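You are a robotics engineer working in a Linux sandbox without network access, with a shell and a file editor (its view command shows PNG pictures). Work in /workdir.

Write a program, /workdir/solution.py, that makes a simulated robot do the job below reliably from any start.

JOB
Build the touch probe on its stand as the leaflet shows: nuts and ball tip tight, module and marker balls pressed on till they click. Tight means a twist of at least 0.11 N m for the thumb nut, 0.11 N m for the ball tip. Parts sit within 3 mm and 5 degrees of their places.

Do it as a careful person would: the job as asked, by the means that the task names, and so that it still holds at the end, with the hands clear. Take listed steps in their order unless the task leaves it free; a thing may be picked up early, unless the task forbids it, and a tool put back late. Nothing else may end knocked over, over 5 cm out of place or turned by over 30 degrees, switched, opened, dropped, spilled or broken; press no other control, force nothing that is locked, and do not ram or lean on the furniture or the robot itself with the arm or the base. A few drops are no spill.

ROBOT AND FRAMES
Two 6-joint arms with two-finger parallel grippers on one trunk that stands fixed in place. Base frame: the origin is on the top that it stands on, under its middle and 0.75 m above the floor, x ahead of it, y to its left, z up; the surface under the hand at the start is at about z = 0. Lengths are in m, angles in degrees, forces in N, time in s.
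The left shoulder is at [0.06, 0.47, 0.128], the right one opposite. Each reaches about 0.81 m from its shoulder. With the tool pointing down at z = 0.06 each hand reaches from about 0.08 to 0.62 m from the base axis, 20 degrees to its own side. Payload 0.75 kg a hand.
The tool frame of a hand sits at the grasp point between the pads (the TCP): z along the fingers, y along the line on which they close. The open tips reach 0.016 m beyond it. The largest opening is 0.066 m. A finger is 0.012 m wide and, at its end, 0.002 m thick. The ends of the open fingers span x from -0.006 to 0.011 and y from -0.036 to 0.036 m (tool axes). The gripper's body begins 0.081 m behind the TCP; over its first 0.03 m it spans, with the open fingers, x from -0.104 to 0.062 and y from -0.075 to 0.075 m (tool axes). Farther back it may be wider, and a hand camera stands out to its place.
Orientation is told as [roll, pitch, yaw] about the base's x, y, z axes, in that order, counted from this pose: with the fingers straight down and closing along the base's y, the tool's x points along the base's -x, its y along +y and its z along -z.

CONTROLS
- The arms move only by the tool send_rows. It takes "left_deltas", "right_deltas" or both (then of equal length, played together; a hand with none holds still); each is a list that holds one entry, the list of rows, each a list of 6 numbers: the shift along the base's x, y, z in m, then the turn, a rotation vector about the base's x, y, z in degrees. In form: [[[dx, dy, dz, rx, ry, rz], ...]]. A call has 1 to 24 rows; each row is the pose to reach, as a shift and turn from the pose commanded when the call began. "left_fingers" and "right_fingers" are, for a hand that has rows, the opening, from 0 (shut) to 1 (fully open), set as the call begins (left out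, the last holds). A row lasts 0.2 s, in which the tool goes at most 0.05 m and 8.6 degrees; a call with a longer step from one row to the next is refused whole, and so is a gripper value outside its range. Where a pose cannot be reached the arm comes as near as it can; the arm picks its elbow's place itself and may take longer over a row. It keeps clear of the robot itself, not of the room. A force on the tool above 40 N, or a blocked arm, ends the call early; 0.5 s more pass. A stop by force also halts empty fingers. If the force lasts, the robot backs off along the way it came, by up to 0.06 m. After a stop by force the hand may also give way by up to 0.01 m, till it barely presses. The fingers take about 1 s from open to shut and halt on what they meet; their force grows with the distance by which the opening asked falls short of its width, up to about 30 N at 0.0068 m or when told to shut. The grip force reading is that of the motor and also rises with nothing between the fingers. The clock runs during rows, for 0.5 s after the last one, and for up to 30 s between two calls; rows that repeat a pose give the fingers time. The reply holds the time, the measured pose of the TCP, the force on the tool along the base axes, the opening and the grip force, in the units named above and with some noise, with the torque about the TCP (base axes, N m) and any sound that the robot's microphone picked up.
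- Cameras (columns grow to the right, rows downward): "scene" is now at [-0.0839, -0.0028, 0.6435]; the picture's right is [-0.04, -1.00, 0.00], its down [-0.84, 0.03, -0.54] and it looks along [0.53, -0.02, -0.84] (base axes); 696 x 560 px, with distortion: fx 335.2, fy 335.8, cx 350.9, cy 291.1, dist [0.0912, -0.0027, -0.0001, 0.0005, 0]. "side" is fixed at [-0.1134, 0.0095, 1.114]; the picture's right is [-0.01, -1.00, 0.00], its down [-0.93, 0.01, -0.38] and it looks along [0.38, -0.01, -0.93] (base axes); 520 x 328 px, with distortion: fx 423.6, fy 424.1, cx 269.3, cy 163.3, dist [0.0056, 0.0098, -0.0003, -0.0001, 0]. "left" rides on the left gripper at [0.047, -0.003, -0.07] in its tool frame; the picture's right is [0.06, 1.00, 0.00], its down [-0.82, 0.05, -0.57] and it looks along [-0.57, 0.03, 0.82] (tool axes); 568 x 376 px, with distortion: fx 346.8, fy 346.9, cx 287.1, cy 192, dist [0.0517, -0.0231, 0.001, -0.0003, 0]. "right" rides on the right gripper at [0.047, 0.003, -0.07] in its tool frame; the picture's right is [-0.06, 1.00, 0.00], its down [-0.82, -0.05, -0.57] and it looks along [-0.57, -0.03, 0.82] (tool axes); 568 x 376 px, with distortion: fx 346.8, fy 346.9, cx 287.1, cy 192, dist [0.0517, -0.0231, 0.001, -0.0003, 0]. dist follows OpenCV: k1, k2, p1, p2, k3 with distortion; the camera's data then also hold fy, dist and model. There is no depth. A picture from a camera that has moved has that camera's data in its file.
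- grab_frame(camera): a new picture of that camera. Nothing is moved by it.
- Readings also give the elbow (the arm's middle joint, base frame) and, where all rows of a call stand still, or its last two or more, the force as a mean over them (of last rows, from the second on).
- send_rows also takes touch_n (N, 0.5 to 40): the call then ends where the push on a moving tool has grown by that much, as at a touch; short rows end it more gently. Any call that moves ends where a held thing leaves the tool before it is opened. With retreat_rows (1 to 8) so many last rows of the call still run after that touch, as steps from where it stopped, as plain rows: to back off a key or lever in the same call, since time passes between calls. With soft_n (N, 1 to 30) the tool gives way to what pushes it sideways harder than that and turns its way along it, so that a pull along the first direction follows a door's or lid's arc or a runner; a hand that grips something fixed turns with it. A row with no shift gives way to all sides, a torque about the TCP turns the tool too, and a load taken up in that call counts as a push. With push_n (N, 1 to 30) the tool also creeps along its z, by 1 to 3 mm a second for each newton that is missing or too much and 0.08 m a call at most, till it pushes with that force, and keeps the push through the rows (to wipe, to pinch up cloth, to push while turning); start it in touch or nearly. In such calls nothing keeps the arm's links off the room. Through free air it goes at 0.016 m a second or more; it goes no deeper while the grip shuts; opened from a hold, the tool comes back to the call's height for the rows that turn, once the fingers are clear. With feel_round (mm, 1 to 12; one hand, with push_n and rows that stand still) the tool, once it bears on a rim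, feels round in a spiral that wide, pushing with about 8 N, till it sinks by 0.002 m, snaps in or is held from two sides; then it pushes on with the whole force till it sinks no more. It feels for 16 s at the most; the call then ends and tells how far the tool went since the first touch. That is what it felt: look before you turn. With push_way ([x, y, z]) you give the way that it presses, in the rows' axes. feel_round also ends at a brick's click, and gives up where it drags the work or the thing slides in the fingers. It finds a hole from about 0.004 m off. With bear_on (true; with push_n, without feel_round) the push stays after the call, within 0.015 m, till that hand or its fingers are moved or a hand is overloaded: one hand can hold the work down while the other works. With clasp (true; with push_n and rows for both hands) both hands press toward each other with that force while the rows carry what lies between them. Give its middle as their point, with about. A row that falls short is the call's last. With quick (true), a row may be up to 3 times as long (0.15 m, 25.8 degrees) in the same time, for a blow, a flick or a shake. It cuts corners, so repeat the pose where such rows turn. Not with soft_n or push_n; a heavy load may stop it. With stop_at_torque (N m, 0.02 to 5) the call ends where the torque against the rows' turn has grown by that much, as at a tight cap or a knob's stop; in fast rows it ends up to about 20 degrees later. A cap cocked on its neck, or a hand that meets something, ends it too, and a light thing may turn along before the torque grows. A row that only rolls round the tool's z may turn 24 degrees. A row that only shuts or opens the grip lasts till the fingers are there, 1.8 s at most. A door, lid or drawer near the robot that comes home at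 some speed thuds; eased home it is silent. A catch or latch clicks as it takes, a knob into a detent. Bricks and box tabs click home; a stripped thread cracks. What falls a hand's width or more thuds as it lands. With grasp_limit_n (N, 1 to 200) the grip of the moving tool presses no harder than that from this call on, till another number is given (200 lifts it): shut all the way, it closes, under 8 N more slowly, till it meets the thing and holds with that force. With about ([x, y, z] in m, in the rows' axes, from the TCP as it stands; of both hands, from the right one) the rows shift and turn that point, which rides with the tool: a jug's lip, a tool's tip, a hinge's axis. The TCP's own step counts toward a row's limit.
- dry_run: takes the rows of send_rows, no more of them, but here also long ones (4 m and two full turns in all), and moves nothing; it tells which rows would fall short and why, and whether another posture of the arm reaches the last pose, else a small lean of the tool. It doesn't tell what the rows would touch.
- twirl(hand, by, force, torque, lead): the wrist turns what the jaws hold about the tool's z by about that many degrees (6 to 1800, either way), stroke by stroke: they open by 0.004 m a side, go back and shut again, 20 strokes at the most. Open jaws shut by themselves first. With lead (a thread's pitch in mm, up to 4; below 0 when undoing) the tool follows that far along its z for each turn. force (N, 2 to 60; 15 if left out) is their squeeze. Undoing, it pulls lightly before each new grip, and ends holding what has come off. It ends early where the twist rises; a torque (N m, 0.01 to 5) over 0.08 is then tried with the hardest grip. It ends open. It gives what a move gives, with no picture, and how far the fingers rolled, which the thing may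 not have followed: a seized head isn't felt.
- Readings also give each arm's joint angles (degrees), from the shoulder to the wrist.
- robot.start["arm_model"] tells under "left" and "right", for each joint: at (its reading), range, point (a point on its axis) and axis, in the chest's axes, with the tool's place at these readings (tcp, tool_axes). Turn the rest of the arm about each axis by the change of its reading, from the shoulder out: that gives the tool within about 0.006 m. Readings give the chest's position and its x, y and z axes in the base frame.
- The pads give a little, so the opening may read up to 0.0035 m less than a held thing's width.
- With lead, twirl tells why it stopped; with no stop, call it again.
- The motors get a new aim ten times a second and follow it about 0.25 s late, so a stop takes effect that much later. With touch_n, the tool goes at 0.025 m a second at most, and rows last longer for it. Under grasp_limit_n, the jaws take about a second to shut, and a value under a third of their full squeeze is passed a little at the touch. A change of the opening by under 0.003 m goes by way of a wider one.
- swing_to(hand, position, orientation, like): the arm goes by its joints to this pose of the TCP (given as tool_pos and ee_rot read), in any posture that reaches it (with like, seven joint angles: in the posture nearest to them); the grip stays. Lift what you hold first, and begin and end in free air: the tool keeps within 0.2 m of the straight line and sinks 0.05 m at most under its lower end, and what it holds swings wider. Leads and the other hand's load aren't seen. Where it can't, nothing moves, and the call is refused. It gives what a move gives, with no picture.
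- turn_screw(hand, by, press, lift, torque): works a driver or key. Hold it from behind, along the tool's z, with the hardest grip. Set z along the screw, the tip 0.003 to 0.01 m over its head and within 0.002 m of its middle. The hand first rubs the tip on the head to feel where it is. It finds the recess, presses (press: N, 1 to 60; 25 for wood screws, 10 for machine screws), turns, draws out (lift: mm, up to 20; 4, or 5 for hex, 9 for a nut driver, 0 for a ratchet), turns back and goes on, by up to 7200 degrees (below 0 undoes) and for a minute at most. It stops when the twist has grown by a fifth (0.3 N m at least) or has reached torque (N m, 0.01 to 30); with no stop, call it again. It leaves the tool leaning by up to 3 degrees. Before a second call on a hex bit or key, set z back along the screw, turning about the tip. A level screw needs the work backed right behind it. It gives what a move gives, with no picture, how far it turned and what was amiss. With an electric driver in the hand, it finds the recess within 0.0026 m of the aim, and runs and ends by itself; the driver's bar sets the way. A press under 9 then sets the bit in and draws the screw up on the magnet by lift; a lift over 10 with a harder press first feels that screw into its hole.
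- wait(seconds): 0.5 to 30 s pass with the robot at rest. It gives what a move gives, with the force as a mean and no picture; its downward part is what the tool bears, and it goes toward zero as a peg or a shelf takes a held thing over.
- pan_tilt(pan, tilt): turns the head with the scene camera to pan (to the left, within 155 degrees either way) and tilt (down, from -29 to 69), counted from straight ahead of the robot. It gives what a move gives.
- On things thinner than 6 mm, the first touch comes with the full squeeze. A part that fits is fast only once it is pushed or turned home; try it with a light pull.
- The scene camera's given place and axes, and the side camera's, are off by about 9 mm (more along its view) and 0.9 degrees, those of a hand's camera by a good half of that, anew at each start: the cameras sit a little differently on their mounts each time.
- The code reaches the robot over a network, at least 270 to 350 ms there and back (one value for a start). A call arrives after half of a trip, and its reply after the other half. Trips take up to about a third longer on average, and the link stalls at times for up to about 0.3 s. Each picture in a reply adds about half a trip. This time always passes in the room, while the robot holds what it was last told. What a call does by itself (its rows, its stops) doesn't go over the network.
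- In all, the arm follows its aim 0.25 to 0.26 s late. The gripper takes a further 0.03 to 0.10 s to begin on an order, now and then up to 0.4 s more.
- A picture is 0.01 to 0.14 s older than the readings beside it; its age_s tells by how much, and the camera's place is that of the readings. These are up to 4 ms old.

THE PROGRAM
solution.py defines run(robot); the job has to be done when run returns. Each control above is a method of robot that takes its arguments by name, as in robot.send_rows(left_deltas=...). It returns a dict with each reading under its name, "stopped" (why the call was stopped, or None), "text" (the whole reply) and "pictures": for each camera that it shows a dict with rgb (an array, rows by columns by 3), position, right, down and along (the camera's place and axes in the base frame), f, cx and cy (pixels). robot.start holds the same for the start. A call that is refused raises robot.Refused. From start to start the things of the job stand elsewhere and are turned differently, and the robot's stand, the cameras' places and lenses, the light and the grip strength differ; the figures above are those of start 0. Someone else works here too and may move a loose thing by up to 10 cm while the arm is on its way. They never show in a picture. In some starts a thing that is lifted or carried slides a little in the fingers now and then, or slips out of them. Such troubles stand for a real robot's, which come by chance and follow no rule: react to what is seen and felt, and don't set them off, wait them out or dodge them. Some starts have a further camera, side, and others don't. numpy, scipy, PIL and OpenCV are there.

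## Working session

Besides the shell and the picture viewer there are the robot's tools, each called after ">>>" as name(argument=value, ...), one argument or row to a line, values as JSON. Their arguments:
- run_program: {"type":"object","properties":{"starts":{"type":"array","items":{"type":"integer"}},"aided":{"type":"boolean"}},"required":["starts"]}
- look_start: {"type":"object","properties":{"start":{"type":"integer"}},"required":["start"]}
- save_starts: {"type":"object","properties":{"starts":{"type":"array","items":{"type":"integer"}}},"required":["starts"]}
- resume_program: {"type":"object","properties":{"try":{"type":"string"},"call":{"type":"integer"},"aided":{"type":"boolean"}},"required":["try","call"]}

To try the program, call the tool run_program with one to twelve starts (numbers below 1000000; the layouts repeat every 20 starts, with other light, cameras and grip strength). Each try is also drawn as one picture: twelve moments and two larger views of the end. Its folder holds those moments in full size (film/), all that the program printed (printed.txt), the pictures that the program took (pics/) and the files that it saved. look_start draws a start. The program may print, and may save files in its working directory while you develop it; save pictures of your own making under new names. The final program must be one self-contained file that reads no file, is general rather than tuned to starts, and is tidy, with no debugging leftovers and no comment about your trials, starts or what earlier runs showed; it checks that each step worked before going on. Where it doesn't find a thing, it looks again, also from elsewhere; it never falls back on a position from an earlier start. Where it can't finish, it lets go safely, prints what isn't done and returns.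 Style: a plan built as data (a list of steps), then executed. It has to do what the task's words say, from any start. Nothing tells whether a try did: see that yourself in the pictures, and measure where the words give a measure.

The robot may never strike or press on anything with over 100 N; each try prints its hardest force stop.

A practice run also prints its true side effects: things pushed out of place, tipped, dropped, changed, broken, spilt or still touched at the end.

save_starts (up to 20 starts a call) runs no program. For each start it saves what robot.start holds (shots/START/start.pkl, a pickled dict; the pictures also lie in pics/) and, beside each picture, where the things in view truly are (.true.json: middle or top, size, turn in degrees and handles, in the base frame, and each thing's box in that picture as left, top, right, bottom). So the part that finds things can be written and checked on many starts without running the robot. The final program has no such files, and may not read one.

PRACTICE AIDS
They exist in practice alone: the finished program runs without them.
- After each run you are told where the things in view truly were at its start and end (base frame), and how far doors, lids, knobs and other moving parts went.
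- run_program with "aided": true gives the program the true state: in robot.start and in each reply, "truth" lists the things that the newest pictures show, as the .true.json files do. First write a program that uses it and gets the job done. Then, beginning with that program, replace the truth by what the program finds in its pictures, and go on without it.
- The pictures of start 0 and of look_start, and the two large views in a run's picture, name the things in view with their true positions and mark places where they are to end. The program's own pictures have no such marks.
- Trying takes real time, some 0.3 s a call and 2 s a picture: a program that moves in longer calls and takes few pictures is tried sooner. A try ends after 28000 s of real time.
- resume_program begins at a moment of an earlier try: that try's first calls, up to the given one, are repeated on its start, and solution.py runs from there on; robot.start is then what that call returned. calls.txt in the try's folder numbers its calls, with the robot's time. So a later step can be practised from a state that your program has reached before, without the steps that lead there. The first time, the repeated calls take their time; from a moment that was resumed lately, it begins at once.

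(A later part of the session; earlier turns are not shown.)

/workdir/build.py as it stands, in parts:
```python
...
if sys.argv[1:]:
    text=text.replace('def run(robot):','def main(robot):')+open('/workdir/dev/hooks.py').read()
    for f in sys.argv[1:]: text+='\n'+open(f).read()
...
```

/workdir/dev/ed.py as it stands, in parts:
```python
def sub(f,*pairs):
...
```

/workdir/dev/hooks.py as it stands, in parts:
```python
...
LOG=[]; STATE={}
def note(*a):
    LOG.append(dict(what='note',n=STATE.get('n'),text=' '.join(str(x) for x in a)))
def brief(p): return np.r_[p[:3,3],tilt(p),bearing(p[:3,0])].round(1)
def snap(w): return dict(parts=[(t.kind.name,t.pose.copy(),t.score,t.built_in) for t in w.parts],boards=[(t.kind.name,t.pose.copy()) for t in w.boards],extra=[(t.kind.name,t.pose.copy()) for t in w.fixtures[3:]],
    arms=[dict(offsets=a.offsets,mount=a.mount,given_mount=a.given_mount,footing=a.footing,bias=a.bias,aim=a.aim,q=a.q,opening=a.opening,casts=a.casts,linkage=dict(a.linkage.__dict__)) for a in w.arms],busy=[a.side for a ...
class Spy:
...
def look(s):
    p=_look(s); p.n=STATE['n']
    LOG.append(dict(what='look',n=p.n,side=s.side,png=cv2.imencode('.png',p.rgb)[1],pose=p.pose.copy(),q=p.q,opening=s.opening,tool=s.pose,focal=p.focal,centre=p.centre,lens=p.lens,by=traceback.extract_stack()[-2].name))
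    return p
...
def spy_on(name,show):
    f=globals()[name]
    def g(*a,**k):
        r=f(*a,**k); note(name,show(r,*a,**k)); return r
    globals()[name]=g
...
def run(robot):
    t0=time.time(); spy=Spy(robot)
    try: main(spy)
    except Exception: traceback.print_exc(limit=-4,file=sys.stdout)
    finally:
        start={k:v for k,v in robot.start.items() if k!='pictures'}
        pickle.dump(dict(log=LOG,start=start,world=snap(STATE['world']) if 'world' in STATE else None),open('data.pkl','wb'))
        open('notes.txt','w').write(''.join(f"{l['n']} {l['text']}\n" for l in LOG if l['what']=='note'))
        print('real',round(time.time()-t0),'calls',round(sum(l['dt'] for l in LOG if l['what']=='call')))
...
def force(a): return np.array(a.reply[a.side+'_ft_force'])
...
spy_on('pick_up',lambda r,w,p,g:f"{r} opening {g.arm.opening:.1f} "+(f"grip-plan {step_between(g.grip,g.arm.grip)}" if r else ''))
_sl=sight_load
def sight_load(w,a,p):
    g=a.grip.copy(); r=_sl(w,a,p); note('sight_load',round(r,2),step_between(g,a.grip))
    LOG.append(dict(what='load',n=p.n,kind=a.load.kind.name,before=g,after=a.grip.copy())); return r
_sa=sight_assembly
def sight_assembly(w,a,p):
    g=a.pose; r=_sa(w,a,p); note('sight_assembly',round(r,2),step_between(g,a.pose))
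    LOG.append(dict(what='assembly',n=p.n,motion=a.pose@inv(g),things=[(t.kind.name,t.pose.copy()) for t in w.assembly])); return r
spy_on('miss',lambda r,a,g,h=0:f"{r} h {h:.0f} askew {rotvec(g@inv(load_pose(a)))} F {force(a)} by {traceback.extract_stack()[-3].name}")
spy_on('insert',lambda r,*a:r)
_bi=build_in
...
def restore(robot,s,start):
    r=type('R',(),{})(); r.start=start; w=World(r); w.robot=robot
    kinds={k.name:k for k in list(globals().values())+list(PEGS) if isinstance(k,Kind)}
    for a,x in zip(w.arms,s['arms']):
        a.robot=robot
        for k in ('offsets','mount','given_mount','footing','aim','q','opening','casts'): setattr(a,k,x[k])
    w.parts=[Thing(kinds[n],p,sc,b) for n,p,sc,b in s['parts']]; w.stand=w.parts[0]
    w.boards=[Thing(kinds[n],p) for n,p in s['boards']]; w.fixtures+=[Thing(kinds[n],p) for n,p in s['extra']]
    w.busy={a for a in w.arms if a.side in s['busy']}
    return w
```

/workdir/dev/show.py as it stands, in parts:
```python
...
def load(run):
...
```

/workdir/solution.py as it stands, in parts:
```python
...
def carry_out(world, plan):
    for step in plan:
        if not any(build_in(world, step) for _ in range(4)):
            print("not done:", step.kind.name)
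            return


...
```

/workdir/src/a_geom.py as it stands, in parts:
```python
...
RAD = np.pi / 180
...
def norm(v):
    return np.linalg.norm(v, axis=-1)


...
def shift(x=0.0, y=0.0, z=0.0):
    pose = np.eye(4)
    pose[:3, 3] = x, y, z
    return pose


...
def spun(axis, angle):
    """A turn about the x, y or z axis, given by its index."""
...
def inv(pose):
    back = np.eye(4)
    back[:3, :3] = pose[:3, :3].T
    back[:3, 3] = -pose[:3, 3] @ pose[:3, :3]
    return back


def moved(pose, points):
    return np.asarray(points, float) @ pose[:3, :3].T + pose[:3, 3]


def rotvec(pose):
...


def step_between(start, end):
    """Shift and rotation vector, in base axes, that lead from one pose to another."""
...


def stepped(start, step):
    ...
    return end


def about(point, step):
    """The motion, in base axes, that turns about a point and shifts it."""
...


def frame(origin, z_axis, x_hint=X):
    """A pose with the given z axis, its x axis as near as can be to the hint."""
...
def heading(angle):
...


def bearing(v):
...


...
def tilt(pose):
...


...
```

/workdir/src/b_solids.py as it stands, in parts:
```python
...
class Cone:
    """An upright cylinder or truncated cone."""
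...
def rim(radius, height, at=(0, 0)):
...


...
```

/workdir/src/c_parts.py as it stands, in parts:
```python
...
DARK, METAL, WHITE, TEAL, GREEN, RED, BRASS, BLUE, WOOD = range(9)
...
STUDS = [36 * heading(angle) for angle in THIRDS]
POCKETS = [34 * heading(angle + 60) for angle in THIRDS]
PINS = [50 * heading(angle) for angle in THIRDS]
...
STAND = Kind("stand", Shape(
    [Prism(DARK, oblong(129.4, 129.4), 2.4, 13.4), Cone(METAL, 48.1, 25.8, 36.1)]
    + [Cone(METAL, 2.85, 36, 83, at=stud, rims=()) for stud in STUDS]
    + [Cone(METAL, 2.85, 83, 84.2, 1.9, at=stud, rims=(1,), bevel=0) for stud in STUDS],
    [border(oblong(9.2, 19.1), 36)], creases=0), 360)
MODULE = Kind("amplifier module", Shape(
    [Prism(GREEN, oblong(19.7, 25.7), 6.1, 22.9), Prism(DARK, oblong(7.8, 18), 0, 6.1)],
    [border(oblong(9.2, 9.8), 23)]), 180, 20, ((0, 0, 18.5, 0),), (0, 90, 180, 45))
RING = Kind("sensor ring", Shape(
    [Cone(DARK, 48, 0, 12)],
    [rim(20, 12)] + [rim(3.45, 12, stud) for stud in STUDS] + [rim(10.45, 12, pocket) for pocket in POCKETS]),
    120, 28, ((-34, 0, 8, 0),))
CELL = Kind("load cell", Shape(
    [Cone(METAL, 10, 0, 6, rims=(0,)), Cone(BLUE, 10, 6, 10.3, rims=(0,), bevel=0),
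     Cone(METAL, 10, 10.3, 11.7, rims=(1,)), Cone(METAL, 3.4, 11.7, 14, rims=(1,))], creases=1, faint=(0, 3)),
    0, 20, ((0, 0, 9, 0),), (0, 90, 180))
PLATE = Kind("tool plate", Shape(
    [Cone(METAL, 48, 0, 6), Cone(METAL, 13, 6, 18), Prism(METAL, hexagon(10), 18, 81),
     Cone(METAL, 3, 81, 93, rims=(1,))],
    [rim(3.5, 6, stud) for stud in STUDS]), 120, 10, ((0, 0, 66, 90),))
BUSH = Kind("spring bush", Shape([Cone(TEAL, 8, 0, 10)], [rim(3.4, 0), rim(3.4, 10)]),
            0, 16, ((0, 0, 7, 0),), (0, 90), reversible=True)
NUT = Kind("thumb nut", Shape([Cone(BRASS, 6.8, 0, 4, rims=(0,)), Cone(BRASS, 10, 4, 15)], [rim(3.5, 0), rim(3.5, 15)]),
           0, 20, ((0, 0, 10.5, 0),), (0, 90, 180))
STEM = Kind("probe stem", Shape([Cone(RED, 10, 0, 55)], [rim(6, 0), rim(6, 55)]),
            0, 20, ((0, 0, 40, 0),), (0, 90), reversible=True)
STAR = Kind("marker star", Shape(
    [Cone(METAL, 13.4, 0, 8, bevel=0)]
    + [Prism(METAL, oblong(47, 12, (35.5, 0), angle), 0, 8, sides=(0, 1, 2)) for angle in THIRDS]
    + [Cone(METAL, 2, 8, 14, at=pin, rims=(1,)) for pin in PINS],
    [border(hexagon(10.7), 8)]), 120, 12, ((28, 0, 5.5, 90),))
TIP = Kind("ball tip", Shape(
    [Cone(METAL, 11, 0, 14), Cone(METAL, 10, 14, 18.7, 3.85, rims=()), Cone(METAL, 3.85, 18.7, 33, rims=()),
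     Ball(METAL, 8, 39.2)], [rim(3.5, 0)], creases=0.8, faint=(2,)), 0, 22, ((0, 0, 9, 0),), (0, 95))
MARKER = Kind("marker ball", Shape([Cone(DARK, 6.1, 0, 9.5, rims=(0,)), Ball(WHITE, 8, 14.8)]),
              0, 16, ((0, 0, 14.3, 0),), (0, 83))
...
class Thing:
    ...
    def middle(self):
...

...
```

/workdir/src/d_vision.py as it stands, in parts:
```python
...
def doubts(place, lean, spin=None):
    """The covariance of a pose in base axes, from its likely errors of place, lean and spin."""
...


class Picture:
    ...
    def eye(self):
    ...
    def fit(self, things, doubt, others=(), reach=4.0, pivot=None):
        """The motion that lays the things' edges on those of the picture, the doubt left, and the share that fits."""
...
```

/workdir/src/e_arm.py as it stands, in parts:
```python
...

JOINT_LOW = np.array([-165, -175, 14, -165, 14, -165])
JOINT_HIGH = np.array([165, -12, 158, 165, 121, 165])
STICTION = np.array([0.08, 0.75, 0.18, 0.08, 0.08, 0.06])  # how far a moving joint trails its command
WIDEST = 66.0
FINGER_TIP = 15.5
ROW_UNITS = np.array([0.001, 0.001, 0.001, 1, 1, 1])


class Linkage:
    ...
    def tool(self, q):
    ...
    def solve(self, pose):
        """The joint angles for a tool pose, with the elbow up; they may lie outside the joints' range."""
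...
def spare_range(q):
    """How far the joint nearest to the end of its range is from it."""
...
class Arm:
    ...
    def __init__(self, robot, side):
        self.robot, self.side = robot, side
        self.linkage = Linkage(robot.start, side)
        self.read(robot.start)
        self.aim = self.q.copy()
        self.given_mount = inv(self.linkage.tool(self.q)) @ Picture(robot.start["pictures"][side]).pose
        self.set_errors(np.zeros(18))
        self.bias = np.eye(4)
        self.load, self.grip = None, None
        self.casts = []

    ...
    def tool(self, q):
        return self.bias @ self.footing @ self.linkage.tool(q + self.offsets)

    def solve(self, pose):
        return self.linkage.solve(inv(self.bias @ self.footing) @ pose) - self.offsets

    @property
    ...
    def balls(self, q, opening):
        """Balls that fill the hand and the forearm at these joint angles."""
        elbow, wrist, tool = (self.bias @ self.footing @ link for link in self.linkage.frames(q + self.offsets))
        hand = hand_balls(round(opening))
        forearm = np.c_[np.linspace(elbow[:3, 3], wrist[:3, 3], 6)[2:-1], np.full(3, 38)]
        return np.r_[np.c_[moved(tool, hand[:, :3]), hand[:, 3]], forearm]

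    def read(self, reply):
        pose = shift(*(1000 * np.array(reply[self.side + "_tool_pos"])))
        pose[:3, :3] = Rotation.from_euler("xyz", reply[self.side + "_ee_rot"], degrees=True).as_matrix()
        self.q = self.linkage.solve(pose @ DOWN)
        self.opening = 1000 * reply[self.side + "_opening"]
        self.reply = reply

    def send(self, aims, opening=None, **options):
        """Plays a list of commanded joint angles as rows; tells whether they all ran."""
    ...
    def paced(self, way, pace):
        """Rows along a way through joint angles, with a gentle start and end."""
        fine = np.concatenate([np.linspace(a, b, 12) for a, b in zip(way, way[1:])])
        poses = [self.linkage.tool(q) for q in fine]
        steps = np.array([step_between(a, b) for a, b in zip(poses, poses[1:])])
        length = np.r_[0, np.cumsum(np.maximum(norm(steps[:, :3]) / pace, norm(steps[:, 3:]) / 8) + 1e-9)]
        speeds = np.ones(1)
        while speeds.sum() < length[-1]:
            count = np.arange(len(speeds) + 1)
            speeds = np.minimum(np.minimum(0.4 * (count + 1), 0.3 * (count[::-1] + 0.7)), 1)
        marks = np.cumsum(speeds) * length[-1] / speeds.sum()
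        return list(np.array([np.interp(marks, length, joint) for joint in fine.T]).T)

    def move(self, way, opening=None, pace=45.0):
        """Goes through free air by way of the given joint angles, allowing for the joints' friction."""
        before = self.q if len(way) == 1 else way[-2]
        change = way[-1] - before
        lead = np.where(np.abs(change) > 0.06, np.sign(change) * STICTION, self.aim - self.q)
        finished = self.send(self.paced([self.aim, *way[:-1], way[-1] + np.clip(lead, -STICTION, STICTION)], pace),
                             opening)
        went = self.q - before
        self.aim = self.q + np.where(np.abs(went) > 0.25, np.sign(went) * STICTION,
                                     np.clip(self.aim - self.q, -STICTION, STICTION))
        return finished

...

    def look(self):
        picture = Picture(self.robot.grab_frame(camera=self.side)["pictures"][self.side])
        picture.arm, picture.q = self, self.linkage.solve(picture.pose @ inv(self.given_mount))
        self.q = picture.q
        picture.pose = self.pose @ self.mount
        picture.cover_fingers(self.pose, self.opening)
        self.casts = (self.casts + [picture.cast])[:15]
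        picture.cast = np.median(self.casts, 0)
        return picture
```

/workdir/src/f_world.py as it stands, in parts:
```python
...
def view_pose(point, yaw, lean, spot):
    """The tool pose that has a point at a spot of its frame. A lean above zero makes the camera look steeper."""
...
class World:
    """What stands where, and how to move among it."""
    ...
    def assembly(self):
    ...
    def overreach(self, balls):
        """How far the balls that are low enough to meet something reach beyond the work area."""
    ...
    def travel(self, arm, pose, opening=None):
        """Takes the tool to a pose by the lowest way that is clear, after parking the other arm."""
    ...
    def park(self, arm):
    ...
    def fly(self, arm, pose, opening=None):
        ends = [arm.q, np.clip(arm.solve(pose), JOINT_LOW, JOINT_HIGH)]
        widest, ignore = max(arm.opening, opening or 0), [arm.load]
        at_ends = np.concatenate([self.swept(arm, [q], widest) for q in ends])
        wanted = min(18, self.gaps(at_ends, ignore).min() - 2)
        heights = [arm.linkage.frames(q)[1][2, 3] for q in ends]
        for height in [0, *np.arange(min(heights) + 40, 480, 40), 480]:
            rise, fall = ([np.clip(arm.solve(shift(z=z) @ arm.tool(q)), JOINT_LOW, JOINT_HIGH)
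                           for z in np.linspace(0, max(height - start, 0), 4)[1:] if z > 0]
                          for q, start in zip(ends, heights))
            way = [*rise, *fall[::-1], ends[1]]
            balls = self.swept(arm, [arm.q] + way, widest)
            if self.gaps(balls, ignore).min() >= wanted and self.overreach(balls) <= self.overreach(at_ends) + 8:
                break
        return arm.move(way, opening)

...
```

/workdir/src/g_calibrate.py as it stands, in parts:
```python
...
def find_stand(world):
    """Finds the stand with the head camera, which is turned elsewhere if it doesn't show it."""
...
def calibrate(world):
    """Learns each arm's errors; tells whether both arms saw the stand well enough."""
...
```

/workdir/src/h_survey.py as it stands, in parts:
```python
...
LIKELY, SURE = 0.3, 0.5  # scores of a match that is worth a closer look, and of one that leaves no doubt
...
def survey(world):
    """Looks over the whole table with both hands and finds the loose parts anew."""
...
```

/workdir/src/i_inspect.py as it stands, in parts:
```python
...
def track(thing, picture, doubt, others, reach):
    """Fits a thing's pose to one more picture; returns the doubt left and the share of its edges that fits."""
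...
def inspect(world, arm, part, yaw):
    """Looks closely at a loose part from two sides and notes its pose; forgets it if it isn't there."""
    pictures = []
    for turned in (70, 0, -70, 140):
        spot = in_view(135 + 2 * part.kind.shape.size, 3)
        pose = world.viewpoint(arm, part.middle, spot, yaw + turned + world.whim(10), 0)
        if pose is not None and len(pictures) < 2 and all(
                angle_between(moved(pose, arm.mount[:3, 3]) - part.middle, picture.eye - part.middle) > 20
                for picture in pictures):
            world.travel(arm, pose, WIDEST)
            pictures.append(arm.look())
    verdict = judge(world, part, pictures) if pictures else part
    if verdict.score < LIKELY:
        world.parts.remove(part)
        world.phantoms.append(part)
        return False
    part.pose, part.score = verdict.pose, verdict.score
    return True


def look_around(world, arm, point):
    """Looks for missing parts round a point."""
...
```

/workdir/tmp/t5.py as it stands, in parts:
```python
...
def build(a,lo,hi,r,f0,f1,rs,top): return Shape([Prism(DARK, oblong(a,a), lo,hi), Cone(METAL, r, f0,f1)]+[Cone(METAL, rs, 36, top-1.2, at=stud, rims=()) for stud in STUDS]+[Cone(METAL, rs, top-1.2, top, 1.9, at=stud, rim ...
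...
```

```bash
cd /workdir
python - <<'E'
import sys; sys.path.insert(0,'dev')
from ed import sub
sub('e_arm.py',"[-165, -175, 14, -165, 14, -165]","[-165, -175, 21, -165, 14, -165]",
"[0.08, 0.75, 0.18, 0.08, 0.08, 0.06]","[0.09, 0.75, 0.2, 0.12, 0.1, 0.1]",
"        self.bias = np.eye(4)\n","",
"return self.bias @ self.footing @ self.linkage.tool(q + self.offsets)","return self.footing @ self.linkage.tool(q + self.offsets)",
"""        return self.linkage.solve(inv(self.bias @ self.footing) @ pose) - self.offsets
""","""        return self.linkage.solve(inv(self.footing) @ pose) - self.offsets

    def nearest(self, pose):
        \"\"\"Joint angles within their range that come near to a pose.\"\"\"
        q = self.solve(pose)
        return np.clip(q + max(JOINT_LOW[2] - q[2], 0) * np.array([0, -0.5, 1, 0, -0.5, 0]), JOINT_LOW, JOINT_HIGH)
""",
"(self.bias @ self.footing @ link for","(self.footing @ link for",
"""        self.reply = reply
""","""        self.push = reply[self.side + "_ft_force"][2]
        self.reply = reply
""",
"speeds = np.ones(1)","speeds = np.full(1, 0.25)",
("    def move(self","    def look(self"),'''    def move(self, way, opening=None, pace=45.0, leading=True):
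        """Goes by way of the given joint angles; the leading joints' commands allow for their friction."""
        before = self.q if len(way) == 1 else way[-2]
        change = way[-1] - before
        lead = np.where((np.abs(change) > 0.03) & leading, np.sign(change) * STICTION, self.aim - self.q)
        finished = self.send(self.paced([self.aim] + [q + lead for q in way], pace), opening)
        went = self.q - before
        self.aim = self.q + np.where(np.abs(went) > 0.25, np.sign(went) * STICTION,
                                     np.clip(self.aim - self.q, -STICTION, STICTION))
        return finished

    def steer(self, pose, opening=None, pace=7.0, leading=STICTION < 0.15):
        """Goes a short way in a straight line."""
        step = step_between(self.pose, pose)
        shares = np.linspace(0, 1, 2 + int(norm(step[:3]) / 14))[1:]
        return self.move([self.nearest(stepped(self.pose, share * step)) for share in shares], opening, pace, leading)

    def back_off(self, offset, opening=None):
        """Goes up or back, against the way it came."""
        return self.steer(shift(*offset) @ self.pose, opening, 12, True)

    def close_in(self, pose, spot, way, short=0.0, within=1.2):
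        """Advances in ever shorter steps till it is so far short of a pose, keeping a spot of the tool on its line.

        The joints stick when they reverse, so it never goes back. Tells whether it got there unhindered.
        """
        for _ in range(8):
            miss = moved(pose, spot) - moved(self.pose, spot)
            ahead, aside = miss @ way - short, norm(np.cross(miss, way))
            if ahead < 0.8 and aside < within:
                break
            stride = 0.62 * ahead + 0.7 if aside < within + ahead / 6 else 0.3 * ahead
            if not self.steer(shift(*(-way * (short + ahead - np.clip(stride, 0, max(ahead, 0))))) @ pose):
                return False
            if self.push > TOUCH + 2:
                return False
        return True

    def set_fingers(self, opening, **options):
        self.send([self.aim] * 2, opening, **options)

''',"FINGER_TIP = 15.5\n","FINGER_TIP = 15.5\nTOUCH = 5.5  # the upward force, in newtons, that is more than the joints' friction\n")
sub('f_world.py',"ends = [arm.q, np.clip(arm.solve(pose), JOINT_LOW, JOINT_HIGH)]","ends = [arm.q, arm.nearest(pose)]",
"""            rise, fall = ([np.clip(arm.solve(shift(z=z) @ arm.tool(q)), JOINT_LOW, JOINT_HIGH)
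                           for z in""","""            rise, fall = ([arm.nearest(shift(z=z) @ arm.tool(q))
                           for z in""")
sub('c_parts.py',"Cone(METAL, 48, 0, 6), Cone(METAL, 13, 6, 18)","Cone(METAL, 48, 0, 7), Cone(METAL, 13, 7, 18)","rim(3.5, 6, stud)","rim(3.5, 7, stud)",
"((0, 0, 9, 0),), (0, 90, 180))\nPLATE","((0, 0, 9.3, 0),), (0, 90, 180))\nPLATE")
sub('i_inspect.py',"if verdict.score < LIKELY:","if verdict.score < LIKELY + 0.05:")
E
cat > src/j_grasp.py <<'E'
from i_inspect import *

# ---------------------------------------------------------------- picking up

PAD = np.array([2.5, 0, 12])  # the spot between the fingertips that takes hold
HOVER = 40.0
Grasp = namedtuple("Grasp", "cost arm grip opening goal", defaults=[None] * 4)


def awkwardness(world, arm, pose, opening, part, lift=HOVER):
    """How ill a tool pose suits the arm and the things round it."""
    q, raised = arm.solve(pose), arm.solve(shift(z=lift) @ pose)
    spare = min(spare_range(q), spare_range(raised))
    if spare < 0:
        return np.inf
    balls = arm.balls(q, opening)
    if (balls[:, 2] - balls[:, 3]).min() < -2:
        return np.inf
    gaps = world.gaps(balls, [part])
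    return (3 * np.exp(-spare / 10) + np.sum(3 * np.exp(-gaps.clip(-8) / 1.5) + 0.5 * np.exp(-gaps.clip(0) / 8))
            + world.overreach(balls) / 8 + norm(pose[:3, 3] - arm.linkage.shoulder) / 300 + abs(q[5]) / 400)


def symmetries(kind):
    """The turns after which a kind of part looks the same."""
    spins = [spun(2, angle) for angle in range(0, 360, kind.period or 15)]
    flip = about(kind.shape.middle, np.r_[0, 0, 0, 180 * Y])
    return spins + [flip @ spin for spin in spins] * kind.reversible


def grips(kind, leans, pad=PAD):
    """Poses of a part in the tool's frame, with their costs."""
    return [(abs(lean) / 15, inv(view_pose(hold[:3], hold[3] + side, lean, pad)))
            for lean in sorted(leans, key=abs) for hold in kind.holds for side in (-90, 90)[:1 + (kind.period == 120)]]


def best_put(world, arm, part, grip, goals, lift):
    """The cost of the easiest way to put a part at one of the goals, and its pose then."""
    return min(((cost + awkwardness(world, arm, goal @ turned @ inv(grip), part.kind.width + 6, part, lift), goal @ turned)
                for cost, goal in goals for turned in symmetries(part.kind)), key=lambda put: put[0])


def plan_grasp(world, arms, part, choices, goals, lift):
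    """The best way to take a part to one of the goals with one of the grips to choose from."""
    kind, best = part.kind, Grasp(np.inf)
    if not kind.period:
        part.pose = frame(part.pose[:3, 3], part.pose[:3, 2], Z if 3 < tilt(part.pose) < 177 else X)
    takes = [min((Grasp(cost + tight + awkwardness(world, arm, part.pose @ turned @ inv(grip), kind.width + room, part),
                        arm, grip @ inv(turned), kind.width + room)
                  for turned in symmetries(kind) for room, tight in ((14, 0), (7, 1.5))), key=lambda take: take.cost)
             for arm in arms for cost, grip in choices]
    for take in sorted(takes, key=lambda take: take.cost):
        if take.cost + 1.5 < best.cost:
            cost, goal = best_put(world, take.arm, part, take.grip, goals, lift)
            if take.cost + cost < best.cost:
                best = take._replace(cost=take.cost + cost, goal=goal)
    return best


def holding(arm):
    return arm.load is not None and -5 < arm.opening - arm.load.kind.width < 3.5


def pick_up(world, part, grasp):
    """Takes a part and lifts it; tells whether the hand has it."""
    arm = grasp.arm
    pose = part.pose @ inv(grasp.grip)
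    world.travel(arm, pose @ shift(z=-HOVER - 18), max(grasp.opening, 44))
    arm.steer(pose @ shift(z=-HOVER), leading=True)
    seen = Thing(part.kind, part.pose)
    _, share = track(seen, arm.look(), doubts(1, 0.5, 1), [other for other in world.parts if other is not part], 5)
    if share < 0.45 or seen.score < LIKELY - 0.1:
        return False
    part.pose = seen.pose
    pose = part.pose @ inv(grasp.grip)
    arm.steer(pose @ shift(z=-22), grasp.opening)
    arm.close_in(pose, PAD, pose[:3, 2])
    if norm(moved(pose, PAD) - moved(arm.pose, PAD)) < 3.5:
        arm.set_fingers(0)
        arm.load, arm.grip = part, inv(arm.pose) @ part.pose
        arm.grip[1, 3] = grasp.grip[1, 3]
    if holding(arm):
        arm.back_off(35 * Z)
    if holding(arm):
        return True
    let_go(arm, grasp.opening)
    return False


def let_go(arm, opening):
    """Opens the hand and draws it back."""
    arm.load = None
    arm.set_fingers(opening)
    arm.back_off(-HOVER * arm.pose[:3, 2])
E
cat > src/k_place.py <<'E'
from j_grasp import *

# ---------------------------------------------------------------- putting in place

CLEARANCE = 22.0  # the height over its entry from which a part is lined up


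def load_pose(arm):
    arm.load.pose = arm.pose @ arm.grip
    return arm.load.pose


def sight_load(arm, picture):
    """Measures how the part sits in the hand; returns the share of its edges that fits."""
    axes = np.kron(np.eye(2), arm.pose[:3, :3])
    pad = moved(arm.pose, PAD)
    fits = []
    for lean, slide in itertools.product((0, -10, 10), (0, -3, 3)):
        guess = Thing(arm.load.kind, about(pad, axes @ [slide, 0, slide / 2, 0, lean, 0]) @ load_pose(arm))
        doubt = axes @ np.diag(np.square([1.2, 0.4, 1.2, 0.5, 4 if lean else 1, 1])) @ axes.T
        motion, _, share = picture.fit([guess], doubt, reach=8, pivot=pad)
        fits.append((share - 0.06 * bool(lean) - 0.02 * bool(slide), motion @ guess.pose))
    share, pose = max(fits, key=lambda fit: fit[0])
    if share > 0.4:
        arm.grip = inv(arm.pose) @ pose
    return share


def sight_assembly(world, arm, picture, others, slack=1.0):
    """Shifts and turns the stand, with all that is on it, to where the picture has it."""
    pivot = np.r_[moved(arm.pose, PAD)[:2], world.assembly[-1].middle[2]]
    motion, _, share = picture.fit(world.assembly, doubts(slack, 0.1, 0.3 * slack), others, 5 * slack, pivot)
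    if share > 0.45:
        level = about(pivot, np.r_[moved(motion, pivot) - pivot, rotvec(motion) * Z])
        for part in world.assembly:
            part.pose = level @ part.pose
    return share


def height_over(arm, goal):
    return moved(load_pose(arm), arm.load.kind.shape.middle)[2] - moved(goal, arm.load.kind.shape.middle)[2]


def sink(arm, goal, height, steering):
    """Lowers the held part till it is at a height over its goal, or bears on something."""
    for _ in range(14):
        above = height_over(arm, goal)
        if above < height or arm.push > TOUCH or not holding(arm):
            break
        stride = max(0.6 * (above - height) - 1, 2.5)
        arm.steer(shift(z=above - stride) @ goal @ inv(arm.grip) if steering else shift(z=-stride) @ arm.pose, pace=5)
    return height_over(arm, goal)


def insert(world, arm, seat, entry):
    """Lowers the held part into its seat on the stand; tells whether it went in."""
    world.travel(arm, shift(z=entry + CLEARANCE + 16) @ world.stand.pose @ seat @ inv(arm.grip))
    if not holding(arm):
        return False
    arm.steer(shift(z=entry + CLEARANCE) @ world.stand.pose @ seat @ inv(arm.grip), leading=True)
    picture = arm.look()
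    sight_load(arm, picture)
    load_pose(arm)
    sight_assembly(world, arm, picture, [arm.load])
    goal = world.stand.pose @ seat
    foot = moved(arm.grip, arm.load.kind.shape.height * Z * (tilt(goal) > 90))
    for attempt in range(7):
        aim = shift(*(0.8 * heading(137.5 * attempt) * max(attempt - 1, 0) ** 0.5)) @ goal
        arm.close_in(aim @ inv(arm.grip), foot, -Z, entry + 2.5, 0.5)
        if sink(arm, aim, entry - 4.5, True) < entry - 2.5:
            sink(arm, aim, -3, False)
            return True
        if STATE.get('stop'): raise SystemError
        arm.back_off(12 * Z)
        arm.steer(shift(z=entry + 5) @ aim @ inv(arm.grip), leading=True)
    return False
E
cat > src/l_plan.py <<'E'
from k_place import *

# ---------------------------------------------------------------- the plan

Step = namedtuple("Step", "kind seat entry fastening", defaults=[None])
PLAN = [Step(MODULE, shift(z=30), 6, "click"),
        Step(RING, shift(z=36), 48),
        *[Step(CELL, shift(*pocket[:2], 43), 5) for pocket in POCKETS],
        Step(PLATE, shift(z=57), 27),
        *[Step(BUSH, shift(*stud[:2], 64), 20) for stud in STUDS],
        *[Step(NUT, shift(*stud[:2], 74), 10, "thread") for stud in STUDS],
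        Step(STEM, shift(z=75), 63),
        Step(STAR, shift(z=130) @ spun(2, 60), 8),
        Step(TIP, shift(z=138), 12, "thread"),
        *[Step(MARKER, spun(2, 60) @ shift(*pin[:2], 138), 6, "click") for pin in PINS]]
JOINT_STIFFNESS = np.array([43, 265, 227, 78, 37, 10.4])


def press(arm, spot, force):
    rates = np.array([moved(arm.tool(arm.q + 0.01 * joint), spot)[2] - moved(arm.pose, spot)[2] for joint in np.eye(6)])
    give = -force * rates / 0.01 / RAD / 1000 / JOINT_STIFFNESS / RAD
    arm.send([arm.aim + share * give for share in np.linspace(0, 1, 5)[1:]])


def build_in(world, step):
    goals, lift = [(0, world.stand.pose @ step.seat)], step.entry + CLEARANCE + 10
    loose = [part for part in world.parts if part.kind is step.kind and not part.built_in]
    if not loose:
        survey(world)
        return False
    part = max(loose, key=lambda part: part.score)
    choices = grips(part.kind, [0], PAD * Z) if step.fastening == "thread" else grips(part.kind, range(-20, 21, 10))
    grasp = plan_grasp(world, world.arms, part, choices, goals, lift)
    arm = grasp.arm
    if not inspect(world, arm, part, bearing(-(part.pose @ inv(grasp.grip))[:3, 0])):
        look_around(world, arm, part.middle)
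        return False
    grasp = plan_grasp(world, [arm], part, choices, goals, lift)
    if not pick_up(world, part, grasp):
        return False
    seat = inv(world.stand.pose) @ grasp.goal
    STATE['stop'] = step.fastening == "thread"
    done = insert(world, arm, seat, step.entry)
    if not holding(arm):
        arm.load = None
        world.parts.remove(part)
        look_around(world, arm, arm.pose[:3, 3])
        return False
    if STATE['stop']: raise SystemError
    if step.fastening == "click":
        for count in range(1, 7):
            press(arm, PAD, 5)
            if "click" in str(arm.reply.get("heard")):
                break
        press(arm, PAD, -5 * count)
    let_go(arm, part.kind.width + 6)
    part.pose, part.built_in = world.stand.pose @ seat, True
    world.parts.append(world.parts.pop(world.parts.index(part)))
    sight_assembly(world, arm, arm.look(), [])
    return True


def run(robot):
    world = World(robot)
    for arm in world.arms:
        world.park(arm)
    if find_stand(world) and calibrate(world):
        carry_out(world, PLAN)


def carry_out(world, plan):
    for step in plan:
        if not any(build_in(world, step) for _ in range(5)):
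            print("not done:", step.kind.name)
            return
E
python - <<'E'
import sys; sys.path.insert(0,'dev')
from ed import sub
sub('dev/hooks.py',"bias=a.bias,","",("_sl=sight_load","spy_on('insert'"),'''_sl=sight_load
def sight_load(a,p):
    g=a.grip.copy(); r=_sl(a,p); note('sight_load',round(r,2),step_between(g,a.grip))
    LOG.append(dict(what='load',n=p.n,kind=a.load.kind.name,before=g,after=a.grip.copy())); return r
_sa=sight_assembly
def sight_assembly(w,a,p,*x):
    g=w.stand.pose; r=_sa(w,a,p,*x); note('sight_assembly',round(r,2),step_between(g,w.stand.pose)[[0,1,2,5]],'stand',brief(w.stand.pose))
    LOG.append(dict(what='assembly',n=p.n,motion=np.eye(4),things=[(t.kind.name,t.pose.copy()) for t in w.assembly])); return r
spy_on('sink',lambda r,a,g,h,s:f"to {h:.1f} at {r:.1f} miss {(g[:3,3]-a.load.pose[:3,3])[:2]} askew {rotvec(g@inv(a.load.pose)).round(1)} F {force(a)}")
''',"busy=[a.side for a in w.busy])","busy=[a.side for a in w.busy],loads=[(w.parts.index(a.load),a.grip) if a.load in w.parts else None for a in w.arms])",
"    w.busy={a for a in w.arms if a.side in s['busy']}\n","    w.busy={a for a in w.arms if a.side in s['busy']}\n    for a,x in zip(w.arms,s['loads']):\n        if x: a.load,a.grip=w.parts[x[0]],x[1]\n",
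"except Exception: traceback.print_exc(limit=-4,file=sys.stdout)","except SystemError: print('halt')\n    except Exception: traceback.print_exc(limit=-3,file=sys.stdout)")
E
cat > dev/resume.py <<'E'
"""python dev/resume.py RUN N|end [dev/m_x.py] : builds a solution that goes on from that step's snapshot"""
import sys,pickle,base64,zlib,subprocess,numpy as np
d=pickle.load(open(f'/workdir/runs/{sys.argv[1]}/data.pkl','rb'))
steps=[l for l in d['log'] if l['what']=='step']
if sys.argv[2]=='end': s=dict(world=d['world'],i=steps[-1]['i'],n=max(l['n'] or 0 for l in d['log']))
else: s=[l for l in steps if l['n']<=int(sys.argv[2])][-1]
start=dict(d['start0'] if 'start0' in d else d['start'])
start['pictures']={k:dict(v,rgb=np.zeros((4,4,3),np.uint8)) for k,v in pickle.load(open('/workdir/shots/0/start.pkl','rb'))['pictures'].items()}
blob=base64.b64encode(zlib.compress(pickle.dumps((s,start)))).decode()
open('/workdir/tmp/m_resume.py','w').write(f'''
import base64,zlib
def go_on(w,i): carry_out(w,PLAN[i:])
def main(robot):
    s,start=pickle.loads(zlib.decompress(base64.b64decode("{blob}")))
    STATE['n']=s['n']; STATE['start']=start
    go_on(restore(robot,s['world'],start),s['i'])
''')
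subprocess.run(['python','/workdir/build.py','/workdir/tmp/m_resume.py',*sys.argv[3:]]); print('resume at call',s['n'],'step',s['i'])
E
sed -i "s/start={k:v for k,v in robot.start.items() if k!='pictures'}/start={k:v for k,v in STATE.get('start',robot.start).items() if k!='pictures'}/" dev/hooks.py
cat > dev/n.sh <<'E'
grep -v -e adjust -e sight_stand -e sight_fingers /workdir/runs/$1/notes.txt | sed 's/array//g; s/  */ /g' | cut -c1-${2:-130}
E
python build.py dev/m_none.py
```

```text
1540 lines
```

>>> run_program(
  starts=[20,23,34,38],
  aided=true,
)

```text
start 20: the program ran to its end; ended at 201 s after 105 calls; force stops 0; side effects: none; picture: runs/013_start20/film.png
truly, at the start (base frame, m): sensor ring middle [0.361, 0.393, 0.014], turned 42.0 degrees; load cell middle [0.157, -0.05, 0.007], turned 175.0 degrees; load cell middle [0.304, -0.153, 0.007], turned -30.0 degrees; load cell middle [0.232, -0.383, 0.015], turned -109.0 degrees; tool plate middle [0.385, 0.216, 0.054], turned 26.0 degrees; spring bush middle [0.153, -0.199, 0.005], turned -177.0 degrees; spring bush middle [0.23, -0.341, 0.013], turned 76.0 degrees; spring bush middle [0.432, -0.162, 0.005], turned -141.0 degrees; probe stem middle [0.411, -0.445, 0.036], turned 119.0 degrees; marker star middle [0.191, 0.218, 0.015], turned 157.0 degrees; amplifier module middle [0.245, 0.436, 0.02], turned -174.0 degrees; thumb nut middle [0.441, -0.107, 0.008], turned 146.0 degrees; thumb nut middle [0.436, -0.225, 0.016], turned 170.0 degrees; thumb nut middle [0.262, -0.125, 0.008], turned 28.0 degrees; ball tip middle [0.261, -0.456, 0.032], turned 66.0 degrees; marker ball middle [0.199, -0.25, 0.02], turned 104.0 degrees
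truly, at the end (base frame, m): sensor ring middle [0.361, 0.393, 0.014], turned 42.0 degrees; load cell middle [0.157, -0.05, 0.007], turned 175.0 degrees; load cell middle [0.304, -0.153, 0.007], turned -30.0 degrees; load cell middle [0.232, -0.383, 0.015], turned -109.0 degrees; tool plate middle [0.385, 0.216, 0.054], turned 26.0 degrees; spring bush middle [0.153, -0.199, 0.005], turned -177.0 degrees; spring bush middle [0.23, -0.341, 0.013], turned 76.0 degrees; spring bush middle [0.432, -0.162, 0.005], turned -141.0 degrees; probe stem middle [0.411, -0.445, 0.036], turned 119.0 degrees; marker star middle [0.191, 0.218, 0.015], turned 157.0 degrees; amplifier module middle [0.245, 0.436, 0.02], turned -174.0 degrees; thumb nut middle [0.441, -0.107, 0.008], turned 146.0 degrees; thumb nut middle [0.436, -0.225, 0.016], turned 170.0 degrees; thumb nut middle [0.262, -0.125, 0.008], turned 28.0 degrees; ball tip middle [0.261, -0.456, 0.032], turned 66.0 degrees; marker ball middle [0.199, -0.25, 0.02], turned 104.0 degrees
Traceback (most recent call last):
  File "solution.py", line 1412, in build_in
    grasp = plan_grasp(world, world.arms, part, choices, goals, lift)
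  File "solution.py", line 1484, in g
    r=f(*a,**k); note(name,show(r,*a,**k)); return r
                           ~~~~^^^^^^^^^^
  File "solution.py", line 1509, in <lambda>
    spy_on('plan_grasp',lambda r,w,p,*a:f"{short(p.kind)} cost {r.cost:.1f}"+(f" {r.arm.side} open {r.opening} lean {180-tilt(r.grip):.0f}" if r.arm else ''))
                                                 ^^^^^^
AttributeError: 'list' object has no attribute 'kind'
real 233 calls 112

start 23: the program ran to its end; ended at 209 s after 105 calls; force stops 0; side effects: none; picture: runs/013_start23/film.png
truly, at the start (base frame, m): sensor ring middle [0.331, 0.467, 0.011], turned -5.0 degrees; load cell middle [0.474, -0.144, 0.007], turned 123.0 degrees; load cell middle [0.229, -0.261, 0.007], turned 5.0 degrees; load cell middle [0.531, -0.271, 0.007], turned 50.0 degrees; tool plate middle [0.339, 0.232, 0.054], turned -114.0 degrees; spring bush middle [0.226, 0.004, 0.005], turned 20.0 degrees; spring bush middle [0.562, -0.439, 0.005], turned 177.0 degrees; spring bush middle [0.499, -0.467, 0.013], turned -38.0 degrees; probe stem middle [0.481, -0.365, 0.036], turned 54.0 degrees; marker star middle [0.211, 0.149, 0.011], turned 67.0 degrees; amplifier module middle [0.315, 0.054, 0.012], turned -116.0 degrees; thumb nut middle [0.252, -0.458, 0.016], turned -165.0 degrees; thumb nut middle [0.328, -0.177, 0.008], turned 64.0 degrees; thumb nut middle [0.383, -0.345, 0.016], turned -73.0 degrees; ball tip middle [0.361, -0.479, 0.032], turned 177.0 degrees; marker ball middle [0.456, -0.004, 0.012], turned -73.0 degrees
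truly, at the end (base frame, m): sensor ring middle [0.331, 0.467, 0.011], turned -5.0 degrees; load cell middle [0.474, -0.144, 0.007], turned 123.0 degrees; load cell middle [0.229, -0.261, 0.007], turned 5.0 degrees; load cell middle [0.531, -0.271, 0.007], turned 50.0 degrees; tool plate middle [0.339, 0.232, 0.054], turned -114.0 degrees; spring bush middle [0.226, 0.004, 0.005], turned 20.0 degrees; spring bush middle [0.562, -0.439, 0.005], turned 177.0 degrees; spring bush middle [0.499, -0.467, 0.013], turned -38.0 degrees; probe stem middle [0.481, -0.365, 0.036], turned 54.0 degrees; marker star middle [0.211, 0.149, 0.011], turned 67.0 degrees; amplifier module middle [0.315, 0.054, 0.012], turned -116.0 degrees; thumb nut middle [0.252, -0.458, 0.016], turned -165.0 degrees; thumb nut middle [0.328, -0.177, 0.008], turned 64.0 degrees; thumb nut middle [0.383, -0.345, 0.016], turned -73.0 degrees; ball tip middle [0.361, -0.479, 0.032], turned 177.0 degrees; marker ball middle [0.456, -0.004, 0.012], turned -73.0 degrees
Traceback (most recent call last):
  File "solution.py", line 1412, in build_in
    grasp = plan_grasp(world, world.arms, part, choices, goals, lift)
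  File "solution.py", line 1484, in g
    r=f(*a,**k); note(name,show(r,*a,**k)); return r
                           ~~~~^^^^^^^^^^
  File "solution.py", line 1509, in <lambda>
    spy_on('plan_grasp',lambda r,w,p,*a:f"{short(p.kind)} cost {r.cost:.1f}"+(f" {r.arm.side} open {r.opening} lean {180-tilt(r.grip):.0f}" if r.arm else ''))
                                                 ^^^^^^
AttributeError: 'list' object has no attribute 'kind'
real 224 calls 113

start 34: the program ran to its end; ended at 207 s after 105 calls; force stops 0; side effects: none; picture: runs/013_start34/film.png
truly, at the start (base frame, m): sensor ring middle [0.373, 0.401, 0.014], turned -179.0 degrees; load cell middle [0.459, -0.457, 0.015], turned 178.0 degrees; load cell middle [0.406, -0.157, 0.007], turned 59.0 degrees; load cell middle [0.309, -0.552, 0.007], turned 78.0 degrees; tool plate middle [0.439, 0.195, 0.054], turned -36.0 degrees; spring bush middle [0.254, -0.473, 0.013], turned -79.0 degrees; spring bush middle [0.207, -0.352, 0.005], turned -75.0 degrees; spring bush middle [0.295, -0.329, 0.013], turned 148.0 degrees; probe stem middle [0.372, -0.214, 0.028], turned 26.0 degrees; marker star middle [0.28, 0.185, 0.015], turned 160.0 degrees; amplifier module middle [0.263, 0.369, 0.02], turned 153.0 degrees; thumb nut middle [0.49, -0.424, 0.016], turned -7.0 degrees; thumb nut middle [0.503, -0.231, 0.008], turned 85.0 degrees; thumb nut middle [0.242, -0.213, 0.008], turned -53.0 degrees; ball tip middle [0.346, -0.159, 0.024], turned 84.0 degrees; marker ball middle [0.383, -0.407, 0.02], turned -158.0 degrees
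truly, at the end (base frame, m): sensor ring middle [0.373, 0.401, 0.014], turned -179.0 degrees; load cell middle [0.459, -0.457, 0.015], turned 178.0 degrees; load cell middle [0.406, -0.157, 0.007], turned 59.0 degrees; load cell middle [0.309, -0.552, 0.007], turned 78.0 degrees; tool plate middle [0.439, 0.195, 0.054], turned -36.0 degrees; spring bush middle [0.254, -0.473, 0.013], turned -79.0 degrees; spring bush middle [0.207, -0.352, 0.005], turned -75.0 degrees; spring bush middle [0.295, -0.329, 0.013], turned 148.0 degrees; probe stem middle [0.372, -0.214, 0.028], turned 26.0 degrees; marker star middle [0.28, 0.185, 0.015], turned 160.0 degrees; amplifier module middle [0.263, 0.369, 0.02], turned 153.0 degrees; thumb nut middle [0.49, -0.424, 0.016], turned -7.0 degrees; thumb nut middle [0.503, -0.231, 0.008], turned 85.0 degrees; thumb nut middle [0.242, -0.213, 0.008], turned -53.0 degrees; ball tip middle [0.346, -0.159, 0.024], turned 84.0 degrees; marker ball middle [0.383, -0.407, 0.02], turned -158.0 degrees
Traceback (most recent call last):
  File "solution.py", line 1412, in build_in
    grasp = plan_grasp(world, world.arms, part, choices, goals, lift)
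  File "solution.py", line 1484, in g
    r=f(*a,**k); note(name,show(r,*a,**k)); return r
                           ~~~~^^^^^^^^^^
  File "solution.py", line 1509, in <lambda>
    spy_on('plan_grasp',lambda r,w,p,*a:f"{short(p.kind)} cost {r.cost:.1f}"+(f" {r.arm.side} open {r.opening} lean {180-tilt(r.grip):.0f}" if r.arm else ''))
                                                 ^^^^^^
AttributeError: 'list' object has no attribute 'kind'
real 203 calls 111

start 38: the program ran to its end; ended at 205 s after 105 calls; force stops 0; side effects: none; picture: runs/013_start38/film.png
truly, at the start (base frame, m): sensor ring middle [0.389, 0.467, 0.011], turned 113.0 degrees; load cell middle [0.405, -0.408, 0.015], turned 131.0 degrees; load cell middle [0.423, -0.119, 0.007], turned -66.0 degrees; load cell middle [0.211, -0.348, 0.007], turned 27.0 degrees; tool plate middle [0.446, 0.203, 0.054], turned -81.0 degrees; spring bush middle [0.335, -0.427, 0.013], turned -137.0 degrees; spring bush middle [0.507, -0.123, 0.005], turned 108.0 degrees; spring bush middle [0.34, -0.209, 0.005], turned -131.0 degrees; probe stem middle [0.4, -0.346, 0.036], turned -78.0 degrees; marker star middle [0.236, 0.221, 0.015], turned -72.0 degrees; amplifier module middle [0.395, 0.356, 0.02], turned -112.0 degrees; thumb nut middle [0.302, -0.168, 0.008], turned 102.0 degrees; thumb nut middle [0.196, -0.447, 0.008], turned -149.0 degrees; thumb nut middle [0.508, -0.377, 0.016], turned 25.0 degrees; ball tip middle [0.219, -0.235, 0.024], turned 120.0 degrees; marker ball middle [0.368, -0.45, 0.02], turned -177.0 degrees
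truly, at the end (base frame, m): sensor ring middle [0.389, 0.467, 0.011], turned 113.0 degrees; load cell middle [0.405, -0.408, 0.015], turned 131.0 degrees; load cell middle [0.423, -0.119, 0.007], turned -66.0 degrees; load cell middle [0.211, -0.348, 0.007], turned 27.0 degrees; tool plate middle [0.446, 0.203, 0.054], turned -81.0 degrees; spring bush middle [0.335, -0.427, 0.013], turned -137.0 degrees; spring bush middle [0.507, -0.123, 0.005], turned 108.0 degrees; spring bush middle [0.34, -0.209, 0.005], turned -131.0 degrees; probe stem middle [0.4, -0.346, 0.036], turned -78.0 degrees; marker star middle [0.236, 0.221, 0.015], turned -72.0 degrees; amplifier module middle [0.395, 0.356, 0.02], turned -112.0 degrees; thumb nut middle [0.302, -0.168, 0.008], turned 102.0 degrees; thumb nut middle [0.196, -0.447, 0.008], turned -149.0 degrees; thumb nut middle [0.508, -0.377, 0.016], turned 25.0 degrees; ball tip middle [0.219, -0.235, 0.024], turned 120.0 degrees; marker ball middle [0.368, -0.45, 0.02], turned -177.0 degrees
Traceback (most recent call last):
  File "solution.py", line 1412, in build_in
    grasp = plan_grasp(world, world.arms, part, choices, goals, lift)
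  File "solution.py", line 1484, in g
    r=f(*a,**k); note(name,show(r,*a,**k)); return r
                           ~~~~^^^^^^^^^^
  File "solution.py", line 1509, in <lambda>
    spy_on('plan_grasp',lambda r,w,p,*a:f"{short(p.kind)} cost {r.cost:.1f}"+(f" {r.arm.side} open {r.opening} lean {180-tilt(r.grip):.0f}" if r.arm else ''))
                                                 ^^^^^^
AttributeError: 'list' object has no attribute 'kind'
real 225 calls 112
```

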